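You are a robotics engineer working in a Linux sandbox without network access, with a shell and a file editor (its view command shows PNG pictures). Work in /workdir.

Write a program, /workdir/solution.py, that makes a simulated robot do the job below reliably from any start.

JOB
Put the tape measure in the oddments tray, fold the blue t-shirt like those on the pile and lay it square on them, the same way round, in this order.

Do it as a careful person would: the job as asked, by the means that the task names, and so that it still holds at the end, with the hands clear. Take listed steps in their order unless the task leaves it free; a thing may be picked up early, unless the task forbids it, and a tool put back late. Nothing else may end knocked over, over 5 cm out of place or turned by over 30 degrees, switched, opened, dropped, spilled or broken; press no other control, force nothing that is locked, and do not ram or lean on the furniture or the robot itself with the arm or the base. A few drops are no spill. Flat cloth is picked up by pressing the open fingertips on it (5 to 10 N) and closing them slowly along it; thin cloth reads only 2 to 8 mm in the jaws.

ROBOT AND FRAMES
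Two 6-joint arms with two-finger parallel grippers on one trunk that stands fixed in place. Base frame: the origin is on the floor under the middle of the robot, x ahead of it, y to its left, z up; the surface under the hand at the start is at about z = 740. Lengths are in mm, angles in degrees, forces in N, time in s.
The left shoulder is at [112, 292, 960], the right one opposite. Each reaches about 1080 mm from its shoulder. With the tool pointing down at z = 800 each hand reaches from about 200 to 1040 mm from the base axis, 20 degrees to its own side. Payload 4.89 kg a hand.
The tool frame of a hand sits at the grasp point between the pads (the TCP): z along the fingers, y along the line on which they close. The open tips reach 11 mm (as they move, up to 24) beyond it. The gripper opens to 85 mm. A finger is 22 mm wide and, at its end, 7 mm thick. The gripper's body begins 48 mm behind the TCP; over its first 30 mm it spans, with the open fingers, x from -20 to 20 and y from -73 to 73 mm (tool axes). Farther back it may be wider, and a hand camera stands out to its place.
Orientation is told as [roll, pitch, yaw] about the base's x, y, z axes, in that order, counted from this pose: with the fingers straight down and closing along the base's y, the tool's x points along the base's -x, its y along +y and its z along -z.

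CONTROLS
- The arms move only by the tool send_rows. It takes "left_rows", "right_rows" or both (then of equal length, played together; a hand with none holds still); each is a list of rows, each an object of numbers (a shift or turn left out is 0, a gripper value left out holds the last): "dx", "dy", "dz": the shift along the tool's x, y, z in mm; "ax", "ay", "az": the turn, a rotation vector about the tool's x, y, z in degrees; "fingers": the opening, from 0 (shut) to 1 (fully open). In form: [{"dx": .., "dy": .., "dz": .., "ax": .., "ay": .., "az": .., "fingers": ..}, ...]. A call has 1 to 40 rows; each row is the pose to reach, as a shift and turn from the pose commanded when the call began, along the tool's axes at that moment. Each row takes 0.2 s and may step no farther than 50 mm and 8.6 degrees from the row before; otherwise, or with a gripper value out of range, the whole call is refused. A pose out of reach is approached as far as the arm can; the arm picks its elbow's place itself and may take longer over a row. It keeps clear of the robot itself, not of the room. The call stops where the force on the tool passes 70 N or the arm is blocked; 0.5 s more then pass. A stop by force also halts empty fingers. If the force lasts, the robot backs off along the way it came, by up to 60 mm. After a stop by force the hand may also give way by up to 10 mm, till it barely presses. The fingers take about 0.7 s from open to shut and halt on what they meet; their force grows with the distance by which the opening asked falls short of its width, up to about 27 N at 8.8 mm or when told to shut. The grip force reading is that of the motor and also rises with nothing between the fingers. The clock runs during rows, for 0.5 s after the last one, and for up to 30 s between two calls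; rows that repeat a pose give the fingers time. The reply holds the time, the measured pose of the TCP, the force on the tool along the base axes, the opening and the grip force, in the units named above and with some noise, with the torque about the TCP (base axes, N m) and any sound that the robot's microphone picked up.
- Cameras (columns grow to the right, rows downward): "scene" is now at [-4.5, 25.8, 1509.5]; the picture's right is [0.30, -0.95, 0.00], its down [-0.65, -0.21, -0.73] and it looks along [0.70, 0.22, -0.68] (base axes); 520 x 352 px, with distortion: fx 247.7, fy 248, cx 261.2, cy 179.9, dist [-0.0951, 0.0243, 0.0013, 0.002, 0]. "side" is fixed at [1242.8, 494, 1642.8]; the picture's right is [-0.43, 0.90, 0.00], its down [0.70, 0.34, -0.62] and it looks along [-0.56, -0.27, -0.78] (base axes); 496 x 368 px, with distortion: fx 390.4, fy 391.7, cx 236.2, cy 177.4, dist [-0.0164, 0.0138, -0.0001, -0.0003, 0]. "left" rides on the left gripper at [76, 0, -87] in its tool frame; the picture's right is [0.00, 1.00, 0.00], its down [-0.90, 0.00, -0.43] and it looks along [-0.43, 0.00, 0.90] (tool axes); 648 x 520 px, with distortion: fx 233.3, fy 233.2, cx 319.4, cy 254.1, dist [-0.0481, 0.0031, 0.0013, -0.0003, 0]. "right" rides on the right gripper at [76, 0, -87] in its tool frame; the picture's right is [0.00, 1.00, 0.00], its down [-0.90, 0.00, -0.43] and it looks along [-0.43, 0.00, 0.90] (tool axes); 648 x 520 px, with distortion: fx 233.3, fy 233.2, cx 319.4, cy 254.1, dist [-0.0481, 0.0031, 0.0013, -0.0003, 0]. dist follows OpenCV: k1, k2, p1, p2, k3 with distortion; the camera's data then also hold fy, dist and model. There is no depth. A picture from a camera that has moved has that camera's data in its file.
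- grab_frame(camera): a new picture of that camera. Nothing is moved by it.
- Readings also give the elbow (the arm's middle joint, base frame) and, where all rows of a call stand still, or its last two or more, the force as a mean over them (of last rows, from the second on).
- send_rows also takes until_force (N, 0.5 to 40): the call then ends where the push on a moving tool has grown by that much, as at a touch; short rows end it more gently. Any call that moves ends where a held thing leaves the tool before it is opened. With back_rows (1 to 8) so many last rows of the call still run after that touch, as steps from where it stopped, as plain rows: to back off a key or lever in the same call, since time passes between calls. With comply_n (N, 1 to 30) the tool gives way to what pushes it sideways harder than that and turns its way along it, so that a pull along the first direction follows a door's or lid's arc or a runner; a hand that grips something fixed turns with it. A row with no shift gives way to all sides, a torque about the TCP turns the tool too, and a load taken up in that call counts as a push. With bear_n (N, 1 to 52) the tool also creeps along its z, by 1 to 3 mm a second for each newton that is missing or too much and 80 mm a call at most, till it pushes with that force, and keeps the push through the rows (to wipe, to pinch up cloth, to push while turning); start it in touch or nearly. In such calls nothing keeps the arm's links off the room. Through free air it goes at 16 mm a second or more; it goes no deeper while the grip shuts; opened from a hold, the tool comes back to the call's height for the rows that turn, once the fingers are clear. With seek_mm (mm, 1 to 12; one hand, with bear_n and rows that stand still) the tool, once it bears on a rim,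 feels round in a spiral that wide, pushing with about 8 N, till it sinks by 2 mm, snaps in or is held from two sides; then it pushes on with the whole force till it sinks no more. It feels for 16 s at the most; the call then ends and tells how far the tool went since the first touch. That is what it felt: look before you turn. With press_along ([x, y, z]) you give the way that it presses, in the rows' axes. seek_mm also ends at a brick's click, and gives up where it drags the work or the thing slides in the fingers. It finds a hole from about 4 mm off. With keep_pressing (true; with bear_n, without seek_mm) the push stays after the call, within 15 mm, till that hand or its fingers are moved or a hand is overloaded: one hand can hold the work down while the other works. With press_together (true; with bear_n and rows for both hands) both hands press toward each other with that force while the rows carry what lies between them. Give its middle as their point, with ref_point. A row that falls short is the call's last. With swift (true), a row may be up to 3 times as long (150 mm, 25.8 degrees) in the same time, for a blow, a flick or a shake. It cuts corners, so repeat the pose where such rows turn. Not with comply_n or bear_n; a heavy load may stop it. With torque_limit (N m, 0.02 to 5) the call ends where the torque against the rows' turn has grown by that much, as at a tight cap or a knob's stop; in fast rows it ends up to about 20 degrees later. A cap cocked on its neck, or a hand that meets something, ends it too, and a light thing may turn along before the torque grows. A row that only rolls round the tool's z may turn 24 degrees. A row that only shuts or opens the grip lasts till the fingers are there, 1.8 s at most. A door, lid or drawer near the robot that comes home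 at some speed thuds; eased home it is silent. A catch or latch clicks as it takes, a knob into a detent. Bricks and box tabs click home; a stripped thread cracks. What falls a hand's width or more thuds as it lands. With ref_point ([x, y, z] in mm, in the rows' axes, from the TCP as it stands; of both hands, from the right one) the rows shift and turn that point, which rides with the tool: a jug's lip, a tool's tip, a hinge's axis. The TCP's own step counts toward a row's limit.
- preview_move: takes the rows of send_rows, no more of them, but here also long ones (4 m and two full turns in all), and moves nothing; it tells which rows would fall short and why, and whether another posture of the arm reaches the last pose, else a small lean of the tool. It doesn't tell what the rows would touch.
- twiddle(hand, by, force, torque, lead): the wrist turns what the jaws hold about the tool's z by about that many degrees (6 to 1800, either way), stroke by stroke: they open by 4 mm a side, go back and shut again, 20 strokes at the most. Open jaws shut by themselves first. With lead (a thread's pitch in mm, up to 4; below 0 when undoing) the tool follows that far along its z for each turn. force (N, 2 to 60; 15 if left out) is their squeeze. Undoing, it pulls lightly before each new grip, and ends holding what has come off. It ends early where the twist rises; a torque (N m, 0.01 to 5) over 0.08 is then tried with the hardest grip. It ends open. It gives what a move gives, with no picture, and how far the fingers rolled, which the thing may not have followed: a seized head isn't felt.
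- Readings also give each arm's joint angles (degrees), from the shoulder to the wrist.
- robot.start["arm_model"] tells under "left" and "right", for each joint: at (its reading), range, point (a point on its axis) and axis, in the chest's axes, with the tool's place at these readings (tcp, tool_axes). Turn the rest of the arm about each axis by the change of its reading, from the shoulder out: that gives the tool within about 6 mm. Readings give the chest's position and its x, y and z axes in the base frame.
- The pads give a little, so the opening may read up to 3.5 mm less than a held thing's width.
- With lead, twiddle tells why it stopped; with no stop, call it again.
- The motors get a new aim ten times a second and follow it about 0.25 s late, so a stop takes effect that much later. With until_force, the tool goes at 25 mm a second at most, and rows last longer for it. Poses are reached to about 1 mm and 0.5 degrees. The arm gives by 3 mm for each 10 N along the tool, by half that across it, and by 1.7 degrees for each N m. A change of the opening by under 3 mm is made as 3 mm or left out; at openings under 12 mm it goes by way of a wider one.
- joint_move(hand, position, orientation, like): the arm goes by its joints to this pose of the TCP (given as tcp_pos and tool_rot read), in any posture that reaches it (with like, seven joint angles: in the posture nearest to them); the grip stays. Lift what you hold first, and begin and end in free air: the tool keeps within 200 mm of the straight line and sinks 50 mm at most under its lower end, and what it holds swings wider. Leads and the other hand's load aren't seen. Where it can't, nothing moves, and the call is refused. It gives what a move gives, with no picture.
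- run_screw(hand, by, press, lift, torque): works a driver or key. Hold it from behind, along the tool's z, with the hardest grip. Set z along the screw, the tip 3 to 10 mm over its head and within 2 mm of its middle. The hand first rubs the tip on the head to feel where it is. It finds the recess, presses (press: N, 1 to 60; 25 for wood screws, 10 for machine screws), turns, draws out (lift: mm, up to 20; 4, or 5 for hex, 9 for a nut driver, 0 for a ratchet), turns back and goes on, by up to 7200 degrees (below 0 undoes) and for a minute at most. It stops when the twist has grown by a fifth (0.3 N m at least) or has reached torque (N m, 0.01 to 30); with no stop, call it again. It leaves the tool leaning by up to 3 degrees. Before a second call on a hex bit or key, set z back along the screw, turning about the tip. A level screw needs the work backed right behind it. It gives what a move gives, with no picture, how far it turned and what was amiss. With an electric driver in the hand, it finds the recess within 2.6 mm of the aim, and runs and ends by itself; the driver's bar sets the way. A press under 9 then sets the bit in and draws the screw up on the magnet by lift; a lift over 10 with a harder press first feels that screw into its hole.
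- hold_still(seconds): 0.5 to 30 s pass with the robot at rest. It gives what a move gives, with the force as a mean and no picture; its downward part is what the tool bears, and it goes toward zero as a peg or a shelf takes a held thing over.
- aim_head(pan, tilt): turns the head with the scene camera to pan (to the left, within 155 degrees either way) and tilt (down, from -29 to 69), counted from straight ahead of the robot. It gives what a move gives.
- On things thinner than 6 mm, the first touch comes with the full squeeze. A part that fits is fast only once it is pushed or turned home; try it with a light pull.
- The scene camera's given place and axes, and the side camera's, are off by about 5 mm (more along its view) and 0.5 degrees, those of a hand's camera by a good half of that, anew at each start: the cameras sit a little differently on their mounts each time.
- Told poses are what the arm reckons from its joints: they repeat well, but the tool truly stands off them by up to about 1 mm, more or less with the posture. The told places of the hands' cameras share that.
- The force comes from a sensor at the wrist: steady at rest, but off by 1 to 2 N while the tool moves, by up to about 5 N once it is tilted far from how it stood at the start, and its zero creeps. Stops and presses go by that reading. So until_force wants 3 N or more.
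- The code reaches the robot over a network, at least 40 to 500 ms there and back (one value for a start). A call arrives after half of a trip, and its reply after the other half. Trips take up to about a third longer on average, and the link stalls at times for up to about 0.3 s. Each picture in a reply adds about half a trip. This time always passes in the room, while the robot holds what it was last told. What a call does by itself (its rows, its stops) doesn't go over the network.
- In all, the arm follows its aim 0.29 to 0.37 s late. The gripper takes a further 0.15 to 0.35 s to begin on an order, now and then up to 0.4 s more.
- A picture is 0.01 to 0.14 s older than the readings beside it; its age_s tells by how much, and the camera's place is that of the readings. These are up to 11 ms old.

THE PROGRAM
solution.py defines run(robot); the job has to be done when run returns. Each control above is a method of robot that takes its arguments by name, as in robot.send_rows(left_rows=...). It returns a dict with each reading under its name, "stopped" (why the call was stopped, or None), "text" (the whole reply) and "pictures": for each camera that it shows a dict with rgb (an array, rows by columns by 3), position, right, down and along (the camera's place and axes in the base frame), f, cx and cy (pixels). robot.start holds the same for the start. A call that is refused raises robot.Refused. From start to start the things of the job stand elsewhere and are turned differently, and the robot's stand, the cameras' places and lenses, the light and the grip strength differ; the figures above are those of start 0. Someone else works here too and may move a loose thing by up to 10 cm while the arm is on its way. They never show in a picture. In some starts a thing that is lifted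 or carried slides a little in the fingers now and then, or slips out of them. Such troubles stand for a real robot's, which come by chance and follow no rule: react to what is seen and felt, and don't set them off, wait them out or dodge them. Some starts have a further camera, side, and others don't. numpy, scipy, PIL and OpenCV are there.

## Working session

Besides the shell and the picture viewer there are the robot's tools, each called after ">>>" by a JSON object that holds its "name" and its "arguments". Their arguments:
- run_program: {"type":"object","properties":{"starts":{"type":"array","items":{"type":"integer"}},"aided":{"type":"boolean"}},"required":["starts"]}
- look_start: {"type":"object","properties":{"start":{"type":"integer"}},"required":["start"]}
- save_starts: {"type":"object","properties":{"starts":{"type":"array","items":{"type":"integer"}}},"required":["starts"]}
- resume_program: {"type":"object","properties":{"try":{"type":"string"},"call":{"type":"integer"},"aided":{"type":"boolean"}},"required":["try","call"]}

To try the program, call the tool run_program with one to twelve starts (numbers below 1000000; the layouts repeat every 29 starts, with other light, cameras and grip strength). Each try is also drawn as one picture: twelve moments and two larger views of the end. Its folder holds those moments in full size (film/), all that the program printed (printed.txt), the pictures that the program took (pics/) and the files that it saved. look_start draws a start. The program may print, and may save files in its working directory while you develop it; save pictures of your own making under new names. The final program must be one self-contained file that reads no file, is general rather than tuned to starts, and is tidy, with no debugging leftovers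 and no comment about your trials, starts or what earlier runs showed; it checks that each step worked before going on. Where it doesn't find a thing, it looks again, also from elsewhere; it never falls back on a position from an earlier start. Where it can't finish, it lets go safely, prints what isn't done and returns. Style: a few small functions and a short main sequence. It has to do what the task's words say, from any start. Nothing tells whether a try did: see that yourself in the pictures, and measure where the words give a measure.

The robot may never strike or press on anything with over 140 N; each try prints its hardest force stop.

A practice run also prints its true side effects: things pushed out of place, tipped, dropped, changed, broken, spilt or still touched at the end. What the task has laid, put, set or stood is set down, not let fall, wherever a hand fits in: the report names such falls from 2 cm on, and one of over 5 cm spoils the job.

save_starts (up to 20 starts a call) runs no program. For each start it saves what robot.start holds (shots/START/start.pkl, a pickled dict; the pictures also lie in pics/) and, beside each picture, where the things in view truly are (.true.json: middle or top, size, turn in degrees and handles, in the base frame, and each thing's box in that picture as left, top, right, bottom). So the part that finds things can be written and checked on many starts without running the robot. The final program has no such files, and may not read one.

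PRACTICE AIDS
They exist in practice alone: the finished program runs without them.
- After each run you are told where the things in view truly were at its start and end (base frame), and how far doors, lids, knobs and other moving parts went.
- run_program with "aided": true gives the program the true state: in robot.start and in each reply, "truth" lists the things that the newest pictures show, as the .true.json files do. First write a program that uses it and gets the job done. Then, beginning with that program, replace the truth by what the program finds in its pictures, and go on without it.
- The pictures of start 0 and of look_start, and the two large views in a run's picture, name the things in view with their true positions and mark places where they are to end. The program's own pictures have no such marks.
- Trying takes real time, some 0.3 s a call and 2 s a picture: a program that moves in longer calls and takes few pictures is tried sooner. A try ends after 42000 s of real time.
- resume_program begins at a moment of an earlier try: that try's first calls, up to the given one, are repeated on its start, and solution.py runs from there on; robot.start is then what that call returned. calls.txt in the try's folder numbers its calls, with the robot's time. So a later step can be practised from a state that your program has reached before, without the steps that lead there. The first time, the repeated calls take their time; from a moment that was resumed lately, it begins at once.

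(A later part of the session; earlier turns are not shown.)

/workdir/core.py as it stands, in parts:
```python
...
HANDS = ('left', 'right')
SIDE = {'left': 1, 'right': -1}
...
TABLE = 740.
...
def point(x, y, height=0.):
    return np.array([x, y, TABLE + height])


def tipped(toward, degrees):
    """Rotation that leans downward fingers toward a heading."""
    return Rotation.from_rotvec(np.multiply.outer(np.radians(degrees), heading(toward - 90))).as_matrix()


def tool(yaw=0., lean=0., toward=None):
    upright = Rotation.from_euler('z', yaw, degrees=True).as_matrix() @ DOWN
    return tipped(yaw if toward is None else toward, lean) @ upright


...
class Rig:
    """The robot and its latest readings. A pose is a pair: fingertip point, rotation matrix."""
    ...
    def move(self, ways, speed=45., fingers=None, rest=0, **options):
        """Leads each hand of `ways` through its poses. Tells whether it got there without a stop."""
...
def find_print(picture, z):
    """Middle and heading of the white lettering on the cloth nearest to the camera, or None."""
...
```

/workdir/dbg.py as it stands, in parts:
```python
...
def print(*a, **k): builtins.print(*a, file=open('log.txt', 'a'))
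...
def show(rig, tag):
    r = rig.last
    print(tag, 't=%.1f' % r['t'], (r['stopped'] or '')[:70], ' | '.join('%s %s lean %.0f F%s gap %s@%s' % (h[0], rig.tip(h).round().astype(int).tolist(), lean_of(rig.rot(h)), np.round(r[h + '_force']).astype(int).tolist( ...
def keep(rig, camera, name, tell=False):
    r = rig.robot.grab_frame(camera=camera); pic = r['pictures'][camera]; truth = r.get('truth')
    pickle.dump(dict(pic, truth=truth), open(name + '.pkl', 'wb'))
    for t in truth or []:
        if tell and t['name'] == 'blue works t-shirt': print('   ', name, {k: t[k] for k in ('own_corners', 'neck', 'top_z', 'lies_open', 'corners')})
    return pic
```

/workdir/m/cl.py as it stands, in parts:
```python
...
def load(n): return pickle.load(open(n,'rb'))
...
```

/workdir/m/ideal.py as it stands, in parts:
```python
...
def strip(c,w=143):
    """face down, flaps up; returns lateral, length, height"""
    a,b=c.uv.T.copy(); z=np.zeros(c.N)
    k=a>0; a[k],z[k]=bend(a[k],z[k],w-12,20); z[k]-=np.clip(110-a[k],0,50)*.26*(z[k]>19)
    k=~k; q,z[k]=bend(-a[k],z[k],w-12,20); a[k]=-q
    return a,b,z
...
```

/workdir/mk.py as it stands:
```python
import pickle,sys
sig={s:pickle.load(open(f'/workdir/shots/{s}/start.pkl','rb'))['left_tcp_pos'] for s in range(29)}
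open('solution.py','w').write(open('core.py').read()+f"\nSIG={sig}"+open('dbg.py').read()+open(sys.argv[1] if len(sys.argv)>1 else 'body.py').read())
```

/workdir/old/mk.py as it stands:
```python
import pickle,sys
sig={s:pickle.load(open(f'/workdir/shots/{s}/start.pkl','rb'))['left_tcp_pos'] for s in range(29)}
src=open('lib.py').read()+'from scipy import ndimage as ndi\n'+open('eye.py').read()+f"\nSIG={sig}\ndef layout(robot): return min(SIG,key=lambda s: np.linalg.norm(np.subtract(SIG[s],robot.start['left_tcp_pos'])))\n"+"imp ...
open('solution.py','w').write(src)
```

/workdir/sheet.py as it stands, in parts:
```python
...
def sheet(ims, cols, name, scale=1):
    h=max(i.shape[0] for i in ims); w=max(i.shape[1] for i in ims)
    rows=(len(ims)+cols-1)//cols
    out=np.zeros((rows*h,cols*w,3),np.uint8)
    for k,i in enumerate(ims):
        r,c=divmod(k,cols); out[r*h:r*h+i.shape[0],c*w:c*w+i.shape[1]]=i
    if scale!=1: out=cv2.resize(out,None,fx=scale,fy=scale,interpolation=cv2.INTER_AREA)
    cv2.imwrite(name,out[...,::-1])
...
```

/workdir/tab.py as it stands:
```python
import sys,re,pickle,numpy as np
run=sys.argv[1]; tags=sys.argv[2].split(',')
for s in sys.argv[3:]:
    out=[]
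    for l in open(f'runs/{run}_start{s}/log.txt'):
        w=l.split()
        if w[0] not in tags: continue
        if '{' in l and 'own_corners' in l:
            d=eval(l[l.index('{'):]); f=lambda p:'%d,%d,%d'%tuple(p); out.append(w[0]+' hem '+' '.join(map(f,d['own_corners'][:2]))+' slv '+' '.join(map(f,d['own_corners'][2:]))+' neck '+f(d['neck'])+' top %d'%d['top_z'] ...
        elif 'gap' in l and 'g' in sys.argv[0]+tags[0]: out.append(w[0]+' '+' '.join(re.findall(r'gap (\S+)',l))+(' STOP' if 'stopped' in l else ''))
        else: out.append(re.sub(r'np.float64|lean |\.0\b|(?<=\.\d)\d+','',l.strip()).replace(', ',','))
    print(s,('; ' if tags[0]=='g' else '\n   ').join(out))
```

```bash
cd /workdir; grep -H "^hem\|^turn at\|^edge\|^trouble\|^fold" runs/010_start*/log.txt | sed 's/runs.010_//;s/.log.txt//' | cut -c1-220; cat runs/010_start0/printed.txt; cat sheet.py
```

```text
start0:edge 602.0 cy 227.46130178755584
start0:turn at 912.0 600
start0:hem t=53.4  l [380, 454, 769] lean 11 F[0, -4, 0] gap 4.4@26.8 | r [377, 4, 743] lean 11 F[1, 3, 0] gap 3.1@26.7
start0:trouble the t-shirt is not where it was laid
start1:edge 596.0 cy 214.48032171036496
start1:turn at 906.0 600
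start1:hem t=62.9  l [377, 439, 786] lean 12 F[0, -3, 0] gap 4.8@7.0 | r [365, -11, 749] lean 10 F[0, 3, 1] gap 2.8@30.0
start1:trouble the t-shirt is not where it was laid
start14:edge 598.0 cy 367.57484901298153
start14:turn at 883.0 575
start14:hem t=64.4  l [431, 591, 628] lean 10 F[-1, -1, 0] gap 4.8@4.4 | r [427, 144, 631] lean 10 F[0, 2, 0] gap 2.6@20.9
start14:fold 63.0 print y -1.574849012981531 0.0 left rim 242.42515098701847 far 91.0
start19:edge 598.0 cy 332.557597786821
start19:turn at 898.0 590
start19:hem t=72.4  l [430, 557, 629] lean 10 F[0, -2, 1] gap 5.3@5.5 | r [429, 110, 630] lean 10 F[0, 1, 0] gap 2.7@25.0
start19:fold 70.087646484375 print y 9.235889762007105 1.1934894323349 left rim 247.44240221317898 far 95.912353515625
start2:edge 598.0 cy 295.0489982902722
start2:turn at 908.0 600
start2:hem t=56.9  l [427, 520, 631] lean 10 F[0, -2, 0] gap 4.4@29.3 | r [430, 71, 628] lean 10 F[0, 2, 0] gap 4.0@23.9
start2:fold 54.0 print y 8.951001709727791 0.0 left rim 244.9510017097278 far 116.0
start20:edge 648.0 cy 231.9282222929644
start20:turn at 953.0 595
start20:hem t=59.9  l [480, 459, 629] lean 10 F[0, -2, 0] gap 3.8@20.8 | r [477, 13, 631] lean 10 F[1, 2, 0] gap 3.2@20.5
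start20:fold 50.0 print y 5.071777707035608 0.0 left rim 242.0717777070356 far 114.0
start27:edge 644.0 cy 221.0883714722703
start27:turn at 954.0 600
start27:hem t=74.0  l [473, 446, 629] lean 10 F[0, -2, 0] gap 4.8@22.8 | r [472, 0, 630] lean 10 F[1, 2, 0] gap 4.0@22.2
start27:trouble the t-shirt is not where it was laid
start3:edge 598.0 cy 280.90353383598875
start3:turn at 908.0 600
start3:hem t=57.3  l [429, 508, 626] lean 10 F[1, -3, 0] gap 3.6@25.6 | r [428, 57, 630] lean 10 F[0, 3, 0] gap 4.0@25.9
start3:trouble the t-shirt is not where it was laid
start5:edge 600.0 cy 237.0
start5:turn at 910.0 600
start5:hem t=83.5  l [378, 460, 772] lean 11 F[-1, -2, 0] gap 3.2@42.3 | r [373, 17, 745] lean 10 F[1, 3, 0] gap 5.2@5.7
start5:trouble the t-shirt is not where it was laid
start7:edge 598.0 cy 186.3637054040048
start7:turn at 908.0 600
start7:hem t=60.9  l [381, 408, 780] lean 11 F[0, -1, 1] gap 3.6@20.5 | r [370, -34, 748] lean 10 F[0, 1, 1] gap 4.4@20.3
start7:trouble the t-shirt is not where it was laid
start8:edge 594.0 cy 277.14226880732883
start8:turn at 904.0 600
start8:hem t=68.5  l [372, 500, 759] lean 11 F[0, -2, 0] gap 4.1@19.7 | r [368, 52, 746] lean 10 F[1, 2, 0] gap 4.8@12.8
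start8:trouble the t-shirt is not where it was laid
start9:edge 648.0 cy 229.18332112412418
start9:turn at 953.0 595
start9:hem t=72.2  l [477, 458, 627] lean 10 F[-1, -3, 0] gap 3.9@20.7 | r [480, 9, 630] lean 10 F[0, 2, 1] gap 4.4@18.0
start9:fold 66.0 print y 1.816648358297698 0.0 left rim 240.81667887587582 far 124.0
import pickle, json, sys, numpy as np, cv2
def sheet(ims, cols, name, scale=1):
    h=max(i.shape[0] for i in ims); w=max(i.shape[1] for i in ims)
    rows=(len(ims)+cols-1)//cols
    out=np.zeros((rows*h,cols*w,3),np.uint8)
    for k,i in enumerate(ims):
        r,c=divmod(k,cols); out[r*h:r*h+i.shape[0],c*w:c*w+i.shape[1]]=i
    if scale!=1: out=cv2.resize(out,None,fx=scale,fy=scale,interpolation=cv2.INTER_AREA)
    cv2.imwrite(name,out[...,::-1])
if __name__=='__main__':
    import glob
    for s in range(32):
        d=pickle.load(open(f'shots/{s}/start.pkl','rb'))
        T={}
        for f in glob.glob(f'shots/{s}/pics/*.true.json'):
            for t in json.load(open(f))['things']:
                T[(t['name'],tuple(t.get('centre',t.get('top'))))]=t
        print(s, d['left_tcp_pos'], d['right_tcp_pos'], d['head pan, tilt'], {k:v['rgb'].shape[:2]+(v['f'],) for k,v in d['pictures'].items()})
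        for k,t in T.items():
            if 'top' in t: continue
            print('    ', {a:b for a,b in t.items() if a not in('box','tilt','corners')})
```

View /workdir/runs/010_start0/film.png

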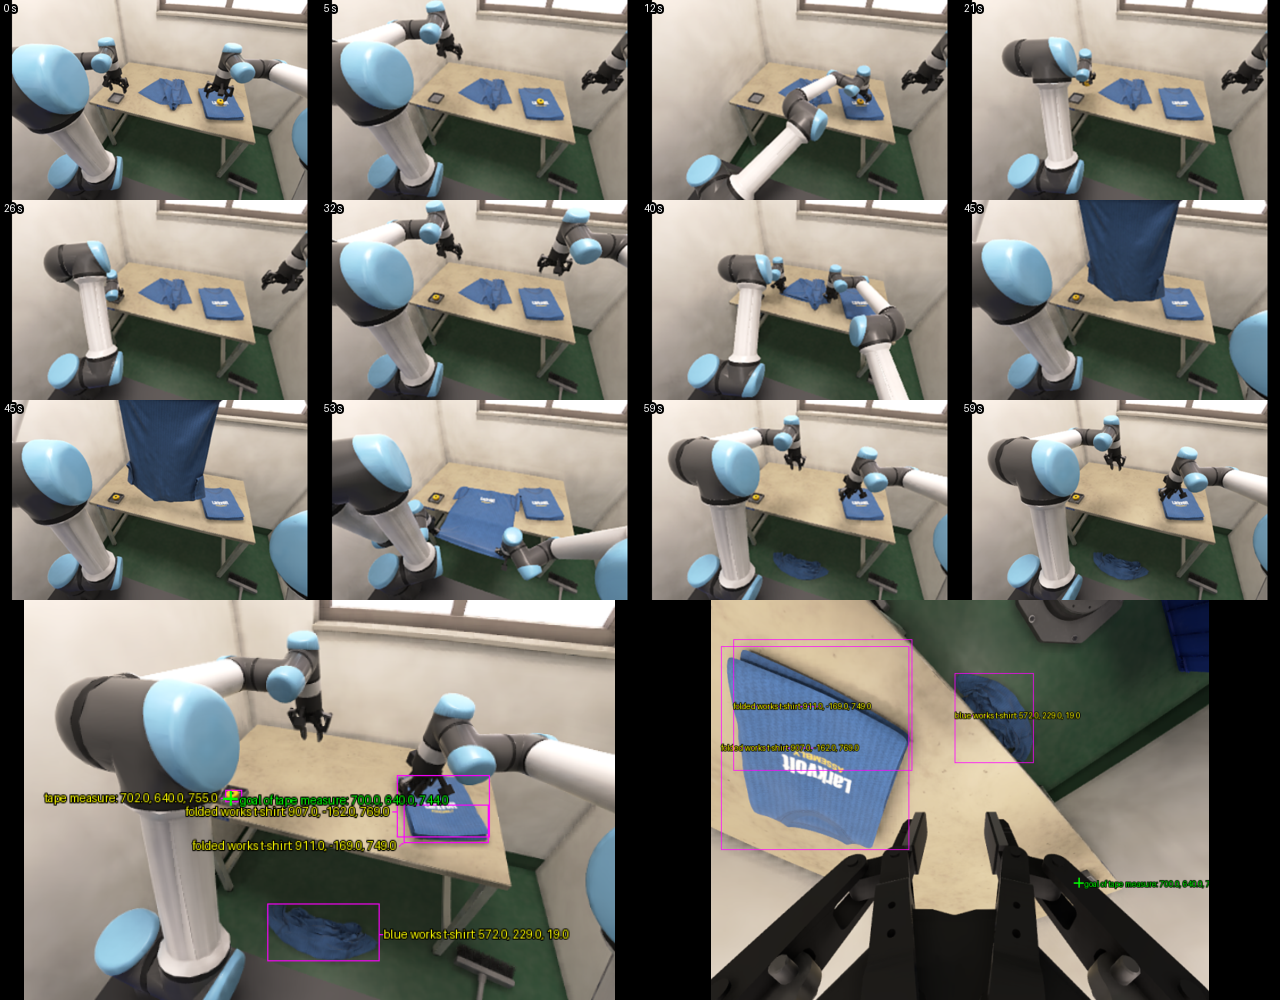

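```bash
cd /workdir; ls runs/010_start3/film runs/010_start27/film runs/010_start2/film; python3 -c "
import cv2,glob
from sheet import sheet
ims=[]
for s in (3,27):
    for f in sorted(glob.glob(f'runs/010_start{s}/film/*'))[6:]:
        im=cv2.imread(f)[...,::-1].copy(); cv2.putText(im,f'{s} '+f.split('/')[-1],(10,20),0,.6,(255,255,0),2); ims.append(im)
print(ims[0].shape)
sheet(ims,3,'v/t.png',.9)
"; python3 tab.py 010 b,c 0 1 2 3 5 7 8 9 14 19 20 27; tail -7 runs/010_start3/calls.txt; cat fake.py; cat arms.py
```

```text
runs/010_start2/film:
00_0s.png
01_12s.png
02_26s.png
03_38s.png
04_48s.png
05_63s.png
06_87s.png
07_93s.png
08_110s.png
09_117s.png
10_130s.png
11_131s.png

runs/010_start27/film:
00_0s.png
01_7s.png
02_18s.png
03_24s.png
04_31s.png
05_38s.png
06_50s.png
07_56s.png
08_65s.png
09_65s.png
10_79s.png
11_80s.png

runs/010_start3/film:
00_0s.png
01_6s.png
02_12s.png
03_21s.png
04_27s.png
05_32s.png
06_43s.png
07_48s.png
08_48s.png
09_57s.png
10_63s.png
11_64s.png
(400, 640, 3)
0 b hem 909,466,1322 910,-2,1317 slv 907,-19,798 904,471,816 neck 880,230,742 top 1357
   c hem 646,413,2 671,26,6 slv 580,-75,10 599,544,12 neck 491,241,2 top 62
1 b hem 904,451,1323 900,-16,1317 slv 913,-30,794 918,472,813 neck 867,222,742 top 1358
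   c hem 645,459,2 613,59,2 slv 549,-101,10 536,536,6 neck 463,214,2 top 75
2 b hem 912,527,1322 908,65,1319 slv 920,62,787 914,531,838 neck 868,312,742 top 1360
   c hem 579,540,466 578,87,467 slv 885,62,752 839,548,749 neck 825,305,742 top 801
3 b hem 902,519,1327 910,49,1320 slv 920,38,803 921,523,823 neck 893,284,745 top 1362
   c hem 527,489,1 534,109,5 slv 513,-2,16 590,600,7 neck 427,300,2 top 76
5 b hem 905,474,1324 895,0,1324 slv 915,17,761 918,488,820 neck 847,290,742 top 1359
   c hem 476,464,2 502,47,2 slv 497,-44,10 572,557,8 neck 506,267,26 top 71
7 b hem 898,423,1321 906,-38,1329 slv 906,-47,804 913,432,844 neck 897,209,742 top 1365
   c hem 672,420,11 696,-7,2 slv 588,-87,13 615,529,14 neck 446,219,2 top 65
8 b hem 899,510,1323 906,42,1323 slv 925,38,781 914,522,819 neck 859,302,744 top 1360
   c hem 743,437,2 620,43,1 slv 564,-11,9 728,584,10 neck 524,331,2 top 76
9 b hem 945,464,1315 959,-3,1319 slv 970,-19,801 957,463,822 neck 932,228,742 top 1355
   c hem 629,463,479 620,4,483 slv 924,-7,741 902,463,741 neck 911,234,742 top 780
14 b hem 879,602,1298 885,138,1299 slv 876,131,781 891,613,780 neck 813,367,742 top 1335
   c hem 568,605,481 571,152,483 slv 861,108,741 851,613,741 neck 782,367,742 top 781
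19 b hem 894,569,1314 894,102,1314 slv 909,94,774 897,588,793 neck 831,349,742 top 1349
   c hem 572,570,467 572,103,483 slv 880,95,741 851,601,741 neck 791,341,742 top 774
20 b hem 945,466,1313 956,0,1316 slv 949,-4,797 957,473,818 neck 924,252,742 top 1356
   c hem 630,471,465 633,0,480 slv 929,-2,762 900,472,741 neck 889,245,742 top 804
27 b hem 956,459,1327 960,-10,1322 slv 1019,-4,813 958,471,813 neck 934,208,742 top 1362
   c hem 649,432,2 655,2,5 slv 518,83,9 619,546,11 neck 485,226,2 top 88
24 51.1 s send_rows
25 51.3 s grab_frame
26 57.3 s send_rows
27 58.9 s send_rows
28 63.0 s send_rows
29 63.2 s grab_frame
30 63.5 s grab_frame
"""kinematic stand-in for the robot, to catch slips in the code before a slow try"""
import pickle, json, glob, sys, os, numpy as np
from scipy.spatial.transform import Rotation as Rot
import arms, traceback
from lib import DOWN, slack
class Refused(Exception): pass
class Fake:
    Refused=Refused
    def __init__(s,n):
        s.start=pickle.load(open(f'/workdir/shots/{n}/start.pkl','rb'))
        s.start['truth']=[t for f in glob.glob(f'/workdir/shots/{n}/pics/*.true.json') for t in json.load(open(f))['things']]
        s.start['truth']+=[dict(name='folded works t-shirt',centre=[850,-150,760],yaw=-90)]; s.start['truth']+=[dict(name='oddments tray',centre=[700,690,750])]; s.r=dict(s.start); s.t=0; s.n=n; s.k=0
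    def send_rows(s,**k):
        r=dict(s.r); n=0; tr={}
        for h in ('left','right'):
            rows=k.get(h+'_rows')
            if not rows: continue
            assert 1<=len(rows)<=40; assert n in (0,len(rows)); n=len(rows)
            p0=np.array(r[h+'_tcp_pos']); R0=Rot.from_euler('xyz',r[h+'_tool_rot'],degrees=True).as_matrix()@DOWN; p,R=p0,R0
            for w in rows:
                q=p0+R0@[w.get(a,0) for a in('dx','dy','dz')]; Q=R0@Rot.from_rotvec([w.get(a,0) for a in('ax','ay','az')],degrees=True).as_matrix()
                m=3 if k.get('swift') else 1
                assert np.linalg.norm(q-p)<=50*m,('step',np.linalg.norm(q-p)); assert np.degrees(Rot.from_matrix(R.T@Q).magnitude())<=8.6*m
                p,R=q,Q; tr.setdefault(h,[]).append((p,R))
                if 'fingers' in w: assert 0<=w['fingers']<=1; r[h+'_finger_gap']=max(4.4,85*w['fingers']) if w['fingers'] or r[h+'_finger_gap']<80 else 54
            r[h+'_tcp_pos']=list(map(float,p.round(1))); r[h+'_tool_rot']=list(map(float,Rot.from_matrix(R@DOWN).as_euler('xyz',degrees=True).round(1)))
        s.k+=1; now={h:(np.array(r[h+'_tcp_pos']),Rot.from_euler('xyz',r[h+'_tool_rot'],degrees=True).as_matrix()@DOWN) for h in('left','right')}
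        c=min(arms.clearance(*[tr[h][i] if h in tr else now[h] for h in('left','right')]) for i in range(n)); sl=min((round(slack(h,*w)),h) for h in tr for w in tr[h]); lo=min(arms.lowest(h,*w) for h in tr for w in tr[h])
        q7=max(abs(arms.roll(h,*w)) for h in tr for w in tr[h])
        if q7>168 or c[0]<35 or sl[0]<3 or lo[0]<783: print('  start',s.n,'call',s.k,'line',[f.lineno for f in traceback.extract_stack() if f.name=='run'],'clear',c,'slack',sl,'low',lo,'q7',round(q7))
        s.t+=n*.2+.7; r['t']=s.t; s.r=r; return r
    def grab_frame(s,camera):
        s.t+=.2; r=dict(s.r); name=sys._getframe(1).f_locals.get('name') or ''
        f=f'/workdir/runs/006_start{s.n}/'+({'s0_left':'s_left','s0_right':'s_right','tape_left':'s_right','tape_right':'s_right','tray':'s_left'}.get(name) or ('t_'+camera if name[0]=='s' else 'none'))+'.pkl'
        if os.path.exists(f): 
            p=pickle.load(open(f,'rb'))
            if name[:2] in('s1','s2'):
                p=pickle.load(open(f.replace('/t_','/s_'),'rb')); import core; im=p['rgb']; y=core.blueness(im.astype(float))<-.4; import cv2; im[cv2.dilate(y.astype(np.uint8),np.ones((5,5)))>0]=(70,110,190)
                u,v=core.project(p,core.find_tray(pickle.load(open(f'/workdir/runs/006_start{s.n}/s_left.pkl','rb')))[0]+[0,0,11]); cv2.circle(im,(int(u),int(v)),13,(230,200,20),-1)
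        else:
            p=dict(position=np.array([850,200,3000.]),right=np.array([0,-1,0.]),down=np.array([-1,0,0.]),along=np.array([0,0,-1.]),f=1130,fy=1130,cx=400,cy=300,dist=[0]*5); im=np.zeros((600,800,3),np.uint8)+np.uint8([200,180,140])
            x=np.array([s.r[h+'_tcp_pos'] for h in('left','right')]); cy=x[:,1].mean()-(135 if name[0]=='e' else 0); x0=x[0,0]-{'c':200,'b':360}.get(name[0],110)
            im[int(300-(x0+362-850)/2):int(300-(x0-850)/2),int(400-(cy+243-200)/2):int(400-(cy-243-200)/2)]=(70,110,190); p['rgb']=im
        r['pictures']={camera:p}; r['truth']=p.get('truth')
        return r
    def aim_head(s,**k): s.t+=1; return dict(s.r)
    def hold_still(s,seconds): s.t+=seconds; return dict(s.r)
if __name__=='__main__':
    import solution; os.makedirs('/tmp/fk',exist_ok=True); os.chdir('/tmp/fk')
    for n in sys.argv[1:]: f=Fake(int(n)); solution.run(f); print(n,'t',round(f.t))
"""offline capsule model of both arms"""
import numpy as np
from lib import BASE, unit, tool, TIP, slack, heading
def capsules(h,p,R,gap=30):
    side=1 if h=='left' else -1; B=BASE[h]; z=R[:,2]; p=np.asarray(p,float)
    W=p-242*z; d=W-B
    a=np.arctan2(d[1],d[0])+side*np.arcsin(min(1,134/np.hypot(d[0],d[1])))
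    out=np.array([np.cos(a),np.sin(a),0]); n=np.array([-out[1],out[0],0]); inn=-side*n
    w=unit(np.cross(z,n)); K=W-100*w; K0=K-127*inn
    r,hz=(K-B)@out,(K-B)[2]; D=min(np.hypot(r,hz),816.9)
    el=np.arctan2(hz,r)+np.arccos((425**2+D*D-392**2)/(2*425*D))
    E=B+425*(np.cos(el)*out+[0,0,np.sin(el)])
    y=R[:,1]; cam=p+76*R[:,0]-87*z
    return dict(upper=(B+138*inn,E+138*inn,55),elbow=(E+145*inn,E-10*inn,58),fore=(E+7*inn,K0,42),w1=(K0-20*inn,K,42),w2=(K-25*w,W,42),w3=(W-25*z,p-150*z,42),body=(p-150*z,p-85*z,42),
        link=(p-62*z-48*y,p-62*z+48*y,22),f1=(p-45*z+(gap/2+8)*y,p+14*z+(gap/2+4)*y,12),f2=(p-45*z-(gap/2+8)*y,p+14*z-(gap/2+4)*y,12),cam=(cam,cam-30*z,22))
T=np.linspace(0,1,14)[:,None]
def pts(c):
    P=np.concatenate([a+(b-a)*T for a,b,r in c.values()]); r=np.repeat([v[2] for v in c.values()],len(T)); return P,r,np.repeat(list(c),len(T))
def clearance(l,r):
    P,a,na=pts(capsules('left',*l)); Q,b,nb=pts(capsules('right',*r))
    D=np.linalg.norm(P[:,None]-Q[None],axis=2)-a[:,None]-b[None]; i,j=np.unravel_index(D.argmin(),D.shape)
    return round(D.min()),str(na[i]),str(nb[j])
def lowest(h,p,R):
    c=capsules(h,p,R); return min((round(min(a[2],b[2])-r),k) for k,(a,b,r) in c.items() if k[0]!='f' or k=='fore')
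def at(tip,R): return np.array(tip,float)-TIP*R[:,2],R
if __name__=='__main__':
    from scipy.spatial.transform import Rotation as Rot
    from lib import DOWN
    E=lambda *e: Rot.from_euler('xyz',e,degrees=True).as_matrix()@DOWN
    print(clearance(([626.6,225.7,930.4],E(-1.6,-4.2,.9)),([653.5,128,1041.3],E(.3,-17.9,-.3))))
    print(clearance(([644,236,888],E(.3,-1.4,-13)),([653.5,128,1041.3],E(.3,-17.9,-.3))))
    print(capsules('left',[537.8,469.2,999.5],tool())['elbow'])
    print('B simultaneous: left H_r, right S_r')
    for ll,lr in ((0,30),(20,30),(25,35)): print(ll,lr,clearance(at([625,125,745],tool(0,ll,-70)),at([940,110,745],tool(0,lr,30))),slack('right',*at([940,110,745],tool(0,lr,30))))
    print('A simultaneous: left S_r, right H_r')
    for ll,lr in ((10,0),(20,20),(25,25)): print(ll,lr,clearance(at([945,110,745],tool(0,ll,-20)),at([625,125,745],tool(0,lr,90))),slack('left',*at([945,110,745],tool(0,ll,-20))))
    print('B strip: left far, right near')
    for y in (280,380):
      for ll,lr in ((0,25),(15,30)): print(y,ll,lr,clearance(at([905,y,750],tool(-90,ll,-40)),at([655,y,750],tool(-90,lr,55))),slack('right',*at([655,y,750],tool(-90,lr,55))))
def roll(h,p,R):
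    c=capsules(h,p,R); w=unit(c['w2'][1]-c['w2'][0]); return np.degrees(np.arctan2(np.cross(-w,R[:,0])@R[:,2],-w@R[:,0]))
```

View /workdir/v/t.png

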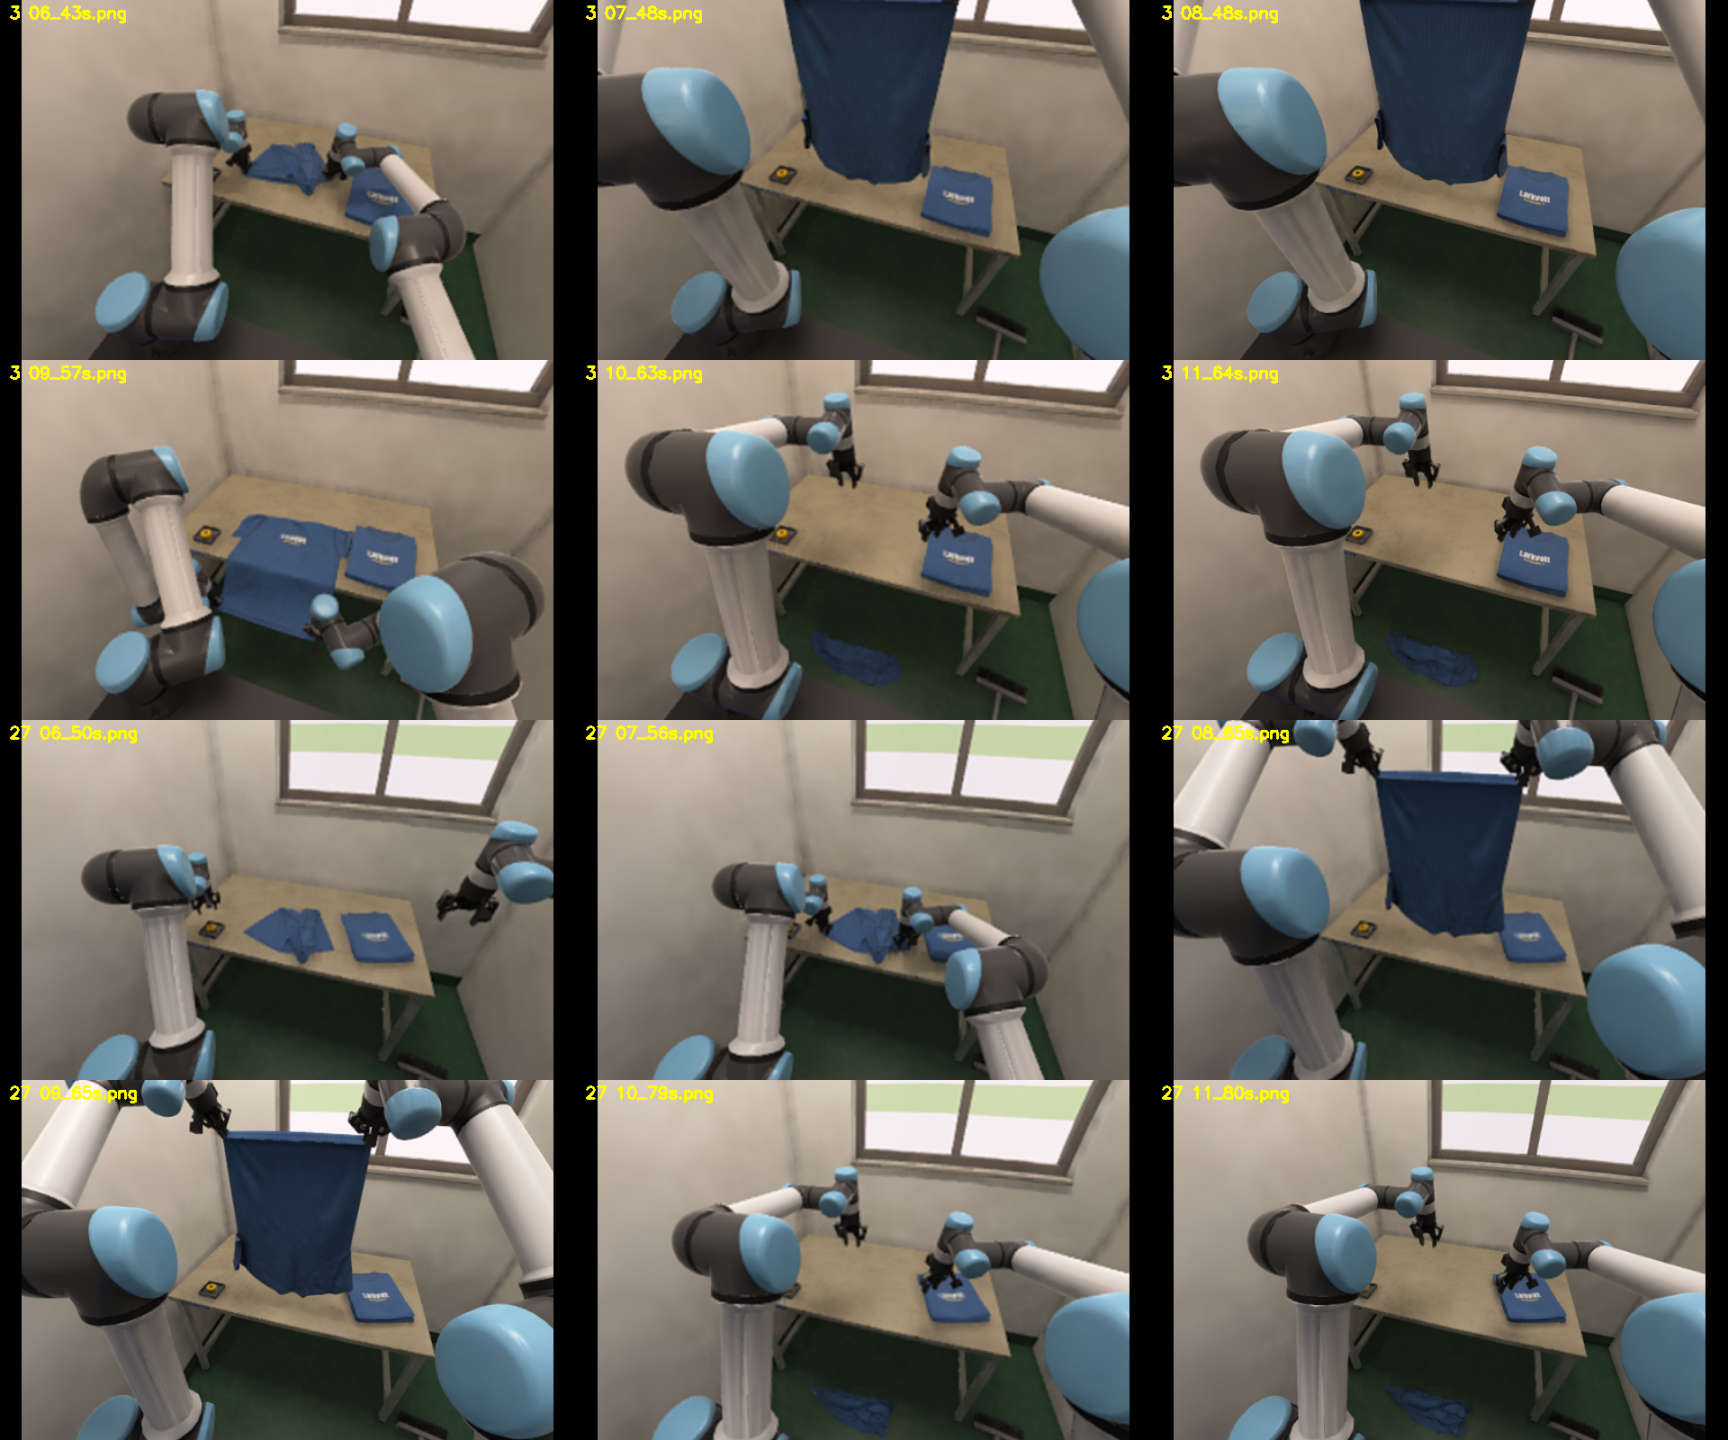

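```bash
cd /workdir; cp body.py old/body010.py; cat > exp.py <<'EOF'


def run(robot):
    rig = Rig(robot); edge = 598; cy = 281; xm = edge + 60; xt, ht = 908, 600
    def across(way, span, y):
        return {h: [(point(x, y + SIDE[h] * span / 2, z), tipped(0, lean) @ tool(0)) for x, z, lean in way] for h in HANDS}
    def look(tag):
        show(rig, tag); print(rig.last['text'][:300].replace('\n', ' '))
        keep(rig, 'side', tag, 1); pic = keep(rig, 'scene', tag + '_scene'); print('print', find_print(pic, TABLE + 5))
    rig.move(across([(xt, ht - 25, 45), (xm, 325, 30), (edge - 110, 160, 20), (edge - 160, 0, 10)], 450, cy), speed=45); look('p0')
    rig.move(across([(edge - 150, -130, 10), (edge - 75, -240, 15)], 450, cy), speed=45); look('p1')
    for i in range(2, 9):
        rig.move(across([(edge - 75, -215 - 25 * i, 15)], 450, cy), speed=15); look('p%d' % i)
EOF
python3 mk.py exp.py
```

```text
(no output)
```

>>> {"name": "resume_program", "arguments": {"try": "010_start3", "call": 25, "aided": true}}

```text
start 3: the program ran to its end; ended at 77 s after 27 calls; force stops 0; side effects: shirt on the floor; shirt is still touched; picture: runs/011_start3/film.png
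truly, at the start (base frame, mm): tape measure middle [789.0, -109.0, 790.0], turned -142.0 degrees; oddments tray top [700.0, 690.0, 744.0], turned -90.0 degrees; blue works t-shirt middle [931.0, 312.0, 759.0], its own corners (two of the hem, then the upper outer ends) [[768.0, 554.0, 742.0], [870.0, 94.0, 742.0], [1042.0, 332.0, 775.0], [1047.0, 321.0, 769.0]], the middle of its top edge [720.0, 194.0, 757.0], 34% lying open; folded works t-shirt middle [829.0, -115.0, 769.0], turned -91.0 degrees; folded works t-shirt middle [834.0, -125.0, 749.0], turned -94.0 degrees
truly, at the end (base frame, mm): tape measure middle [698.0, 694.0, 755.0], turned -61.0 degrees; oddments tray top [700.0, 690.0, 744.0], turned -90.0 degrees; blue works t-shirt middle [544.0, 313.0, 89.0], its own corners (two of the hem, then the upper outer ends) [[512.0, 517.0, 312.0], [509.0, 44.0, 314.0], [625.0, 214.0, 14.0], [596.0, 457.0, 6.0]], the middle of its top edge [635.0, 380.0, 2.0], 19% lying open
```

```bash
cd /workdir; cut -c1-330 runs/011_start3/log.txt
```

```text
p0 t=56.6  l [439, 509, 737] lean 10 F[1, -3, 0] gap 3.6@26.1 | r [438, 58, 739] lean 10 F[0, 3, 0] gap 4.0@25.7
t: 56.6 left_tcp_pos: [434.9, 508.7, 761.1] left_tool_rot: [0.2, -10.1, 0.1] left_force: [0.6, -2.7, 0.2] left_ft_torque: [-0.08, 0.08, -0.06] left_finger_gap: 3.6 left_grasp_force: 26.1 left_joint angles: [-37.7, 17.1, 0.0, 149.2, 174.5, 84.0, -37.2] left_elbow: [163.1, 491.0, 1366.1] right_tcp_pos
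    p0 {'own_corners': [[428.0, 519.0, 726.0], [423.0, 47.0, 727.0], [916.0, 18.0, 741.0], [904.0, 523.0, 745.0]], 'neck': [893.0, 284.0, 745.0], 'top_z': 780.0, 'lies_open': 0.77, 'corners': [[978.0, 27.0, 758.0], [952.0, 562.0, 747.0], [428.0, 519.0, 726.0], [423.0, 47.0, 727.0]]}
print (array([636.,  72., 745.]), 0.0)
p1 t=59.9  l [522, 506, 500] lean 15 F[0, -3, 0] gap 3.6@25.8 | r [523, 55, 500] lean 15 F[0, 3, 0] gap 4.0@26.3
t: 59.9 left_tcp_pos: [516.2, 506.1, 523.0] left_tool_rot: [0.2, -15.0, -0.1] left_force: [-0.3, -3.2, -0.3] left_ft_torque: [0.0, -0.04, -0.05] left_finger_gap: 3.6 left_grasp_force: 25.8 left_joint angles: [-31.7, 69.5, 0.0, 127.7, 210.0, 82.3, -30.9] left_elbow: [401.9, 622.9, 1109.0] right_tcp_p
    p1 {'own_corners': [[512.0, 517.0, 488.0], [509.0, 46.0, 486.0], [855.0, 26.0, 741.0], [827.0, 523.0, 745.0]], 'neck': [855.0, 278.0, 742.0], 'top_z': 786.0, 'lies_open': 0.59, 'corners': [[895.0, 31.0, 776.0], [872.0, 565.0, 748.0], [512.0, 517.0, 488.0], [509.0, 46.0, 486.0]]}
print (array([771.9, 278.1, 745. ]), 4.666858196258545)
p2 t=62.2  l [524, 507, 476] lean 15 F[0, -3, 1] gap 3.6@25.7 | r [523, 56, 475] lean 15 F[0, 2, 0] gap 4.0@25.9
t: 62.2 left_tcp_pos: [517.5, 506.8, 499.0] left_tool_rot: [0.1, -14.9, -0.2] left_force: [0.3, -2.8, 0.8] left_ft_torque: [-0.04, 0.05, -0.06] left_finger_gap: 3.6 left_grasp_force: 25.7 left_joint angles: [-31.7, 73.1, 0.0, 125.0, 210.9, 82.3, -31.0] left_elbow: [410.0, 627.9, 1083.0] right_tcp_po
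    p2 {'own_corners': [[513.0, 517.0, 464.0], [509.0, 46.0, 461.0], [818.0, 28.0, 741.0], [797.0, 524.0, 745.0]], 'neck': [845.0, 276.0, 742.0], 'top_z': 784.0, 'lies_open': 0.56, 'corners': [[856.0, 32.0, 776.0], [842.0, 566.0, 748.0], [513.0, 517.0, 464.0], [509.0, 46.0, 461.0]]}
print (array([ 554.6, -102.7,  745. ]), 32.68055725097656)
p3 t=64.5  l [523, 506, 450] lean 15 F[0, -3, 1] gap 3.6@25.8 | r [523, 55, 450] lean 15 F[0, 3, 0] gap 4.0@25.9
t: 64.5 left_tcp_pos: [516.8, 506.0, 472.8] left_tool_rot: [-0.6, -15.0, 0.4] left_force: [0.2, -2.9, 1.3] left_ft_torque: [-0.02, 0.07, -0.06] left_finger_gap: 3.6 left_grasp_force: 25.8 left_joint angles: [-31.9, 77.1, 0.0, 122.3, 212.0, 81.7, -30.7] left_elbow: [414.8, 633.0, 1055.0] right_tcp_po
    p3 {'own_corners': [[513.0, 516.0, 437.0], [509.0, 45.0, 437.0], [761.0, 39.0, 741.0], [725.0, 528.0, 745.0]], 'neck': [823.0, 280.0, 742.0], 'top_z': 783.0, 'lies_open': 0.49, 'corners': [[791.0, 34.0, 776.0], [770.0, 571.0, 748.0], [513.0, 516.0, 437.0], [509.0, 45.0, 437.0]]}
print (array([536.3, -75.4, 745. ]), 24.443954467773438)
p4 t=66.9  l [523, 506, 425] lean 15 F[0, -3, 0] gap 3.6@25.6 | r [524, 56, 425] lean 15 F[0, 3, 0] gap 4.0@25.4
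t: 66.9 left_tcp_pos: [516.9, 506.0, 448.2] left_tool_rot: [0.3, -15.0, -0.1] left_force: [0.3, -3.1, 0.4] left_ft_torque: [-0.01, 0.06, -0.08] left_finger_gap: 3.6 left_grasp_force: 25.6 left_joint angles: [-31.6, 81.0, 0.0, 119.5, 213.4, 82.4, -30.8] left_elbow: [421.1, 633.9, 1027.1] right_tcp_po
    p4 {'own_corners': [[513.0, 517.0, 413.0], [510.0, 45.0, 414.0], [626.0, 214.0, 14.0], [596.0, 458.0, 7.0]], 'neck': [635.0, 380.0, 2.0], 'top_z': 441.0, 'lies_open': 0.18, 'corners': [[539.0, 43.0, 408.0], [550.0, 524.0, 374.0], [513.0, 517.0, 413.0], [510.0, 45.0, 414.0]]}
print (array([ 820.4, -125. ,  745. ]), -0.9710235595703125)
p5 t=69.3  l [523, 505, 400] lean 15 F[0, -3, 0] gap 3.6@26.2 | r [522, 57, 400] lean 15 F[0, 3, 0] gap 4.0@25.9
t: 69.3 left_tcp_pos: [516.6, 505.3, 423.0] left_tool_rot: [0.2, -15.0, -0.1] left_force: [0.5, -2.8, 0.1] left_ft_torque: [-0.05, 0.1, -0.04] left_finger_gap: 3.6 left_grasp_force: 26.2 left_joint angles: [-31.5, 84.6, 0.0, 116.5, 214.0, 82.4, -30.8] left_elbow: [424.0, 635.0, 1000.1] right_tcp_pos
    p5 {'own_corners': [[512.0, 516.0, 388.0], [509.0, 45.0, 388.0], [625.0, 214.0, 14.0], [596.0, 458.0, 8.0]], 'neck': [635.0, 380.0, 2.0], 'top_z': 416.0, 'lies_open': 0.18, 'corners': [[538.0, 42.0, 383.0], [565.0, 509.0, 1.0], [508.0, 513.0, 45.0], [509.0, 45.0, 388.0]]}
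print (array([ 820.4, -125. ,  745. ]), -0.9710235595703125)
p6 t=71.6  l [523, 506, 375] lean 15 F[1, -3, 1] gap 3.6@26.3 | r [523, 55, 375] lean 15 F[0, 3, 0] gap 4.0@25.3
t: 71.6 left_tcp_pos: [516.5, 506.4, 397.9] left_tool_rot: [-0.4, -15.1, -0.1] left_force: [0.7, -3.2, 0.7] left_ft_torque: [0.01, 0.14, -0.06] left_finger_gap: 3.6 left_grasp_force: 26.3 left_joint angles: [-32.0, 88.0, 0.0, 113.3, 213.9, 81.7, -31.2] left_elbow: [423.8, 639.1, 974.9] right_tcp_pos
    p6 {'own_corners': [[512.0, 517.0, 363.0], [510.0, 44.0, 363.0], [625.0, 214.0, 14.0], [596.0, 457.0, 7.0]], 'neck': [635.0, 380.0, 2.0], 'top_z': 391.0, 'lies_open': 0.19, 'corners': [[539.0, 41.0, 359.0], [563.0, 525.0, 105.0], [512.0, 517.0, 363.0], [510.0, 44.0, 363.0]]}
print (array([ 820.4, -125. ,  745. ]), -0.9710235595703125)
p7 t=74.0  l [524, 507, 351] lean 15 F[0, -4, 0] gap 3.6@26.3 | r [524, 56, 350] lean 15 F[0, 3, 0] gap 4.0@25.3
t: 74.0 left_tcp_pos: [517.9, 506.6, 373.9] left_tool_rot: [0.0, -14.9, 0.2] left_force: [0.5, -3.7, -0.2] left_ft_torque: [0.05, 0.08, -0.04] left_finger_gap: 3.6 left_grasp_force: 26.3 left_joint angles: [-31.7, 91.1, 0.0, 109.9, 213.8, 82.2, -30.6] left_elbow: [425.1, 636.9, 951.9] right_tcp_pos:
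    p7 {'own_corners': [[513.0, 517.0, 339.0], [510.0, 45.0, 339.0], [625.0, 214.0, 14.0], [596.0, 457.0, 6.0]], 'neck': [635.0, 380.0, 2.0], 'top_z': 367.0, 'lies_open': 0.19, 'corners': [[579.0, 518.0, 70.0], [513.0, 517.0, 339.0], [510.0, 45.0, 339.0], [540.0, 42.0, 334.0]]}
print (array([ 820.4, -125. ,  745. ]), -0.9710235595703125)
p8 t=76.4  l [523, 506, 324] lean 15 F[1, -3, 0] gap 3.6@25.2 | r [522, 56, 325] lean 15 F[0, 2, 0] gap 4.0@26.1
t: 76.4 left_tcp_pos: [516.5, 506.3, 347.6] left_tool_rot: [0.0, -14.9, 0.2] left_force: [0.6, -3.3, 0.3] left_ft_torque: [0.04, 0.13, -0.04] left_finger_gap: 3.6 left_grasp_force: 25.2 left_joint angles: [-31.7, 94.7, 0.0, 106.3, 213.8, 82.2, -30.7] left_elbow: [423.9, 637.0, 925.1] right_tcp_pos: 
    p8 {'own_corners': [[512.0, 517.0, 312.0], [509.0, 44.0, 313.0], [625.0, 214.0, 14.0], [596.0, 457.0, 6.0]], 'neck': [635.0, 380.0, 2.0], 'top_z': 341.0, 'lies_open': 0.19, 'corners': [[600.0, 497.0, 78.0], [512.0, 517.0, 312.0], [509.0, 44.0, 313.0], [538.0, 42.0, 309.0]]}
print (array([ 820.4, -125. ,  745. ]), -0.9710235595703125)
```

```bash
cd /workdir; cat > tmp1.py <<'EOF'
import pickle,numpy as np,glob,re
from core import *
P=pickle.load(open('piles.pkl','rb')); print(type(P), list(P.items())[:2] if isinstance(P,dict) else P[:2])
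p=pickle.load(open('runs/010_start2/m_right.pkl','rb'))
for t in p['truth']: print(t)
for run in ('008','009','010'):
    o=[]
    for f in sorted(glob.glob(f'runs/{run}_start*/log.txt')):
        L=open(f).read().split('\n'); h=[l for l in L if l.startswith('hang')]; a=[l for l in L if l.strip().startswith('a {')]
        if not h or not a: continue
        t=[eval(x) for x in re.findall(r'[lr] (\[[^\]]*\])',h[0])]; d=eval(a[0][a[0].index('{'):])
        o.append((f.split('start')[1].split('/')[0], round((t[0][2]+t[1][2])/2-d['neck'][2]), round(d['top_z']-(t[0][2]+t[1][2])/2), round(d['neck'][0]-t[0][0])))
    print(run,o)
EOF
python3 tmp1.py
```

```text
<class 'dict'> [(0, (array([ 907., -162.,  779.]), 18.0, 600)), (1, (array([ 852., -169.,  779.]), 5.0, 600))]
{'name': 'tape measure', 'centre': [700.0, 741.0, 755.0], 'size': [54.0, 54.0, 22.0], 'yaw': -59.0, 'tilt': 0, 'foot_top_z': [744.0, 766.0]}
{'name': 'oddments tray', 'top': [700.0, 740.0, 744.0], 'size': [88.0, 88.0], 'yaw': -90.0}
{'name': 'blue works t-shirt', 'centre': [863.0, -74.0, 793.0], 'corners': [[1030.0, -196.0, 789.0], [1004.0, 76.0, 790.0], [688.0, 34.0, 791.0], [710.0, -203.0, 806.0]], 'top_z': 827.0, 'own_corners': [[1020.0, 5.0, 781.0], [1012.0, -73.0, 781.0], [906.0, -74.0, 780.0], [915.0, -87.0, 798.0]], 'lies_open': 0.27, 'neck': [1037.0, -71.0, 783.0]}
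{'name': 'folded works t-shirt', 'centre': [874.0, -82.0, 769.0], 'size': [286.0, 372.0, 20.0], 'yaw': -86.0, 'tilt': 0, 'foot_top_z': [760.0, 779.0]}
{'name': 'folded works t-shirt', 'centre': [879.0, -86.0, 749.0], 'size': [286.0, 372.0, 20.0], 'yaw': -89.0, 'tilt': 0, 'foot_top_z': [736.0, 762.0]}
008 []
009 []
010 [('0', 643, 18, 12), ('1', 643, 18, 14), ('14', 642, 20, 6), ('19', 650, 16, 7), ('2', 644, 19, 11), ('20', 634, 20, 9), ('27', 632, 22, 22), ('3', 634, 22, 6), ('5', 652, 19, 6), ('7', 630, 24, 12), ('8', 646, 20, 18), ('9', 630, 20, 19)]
```

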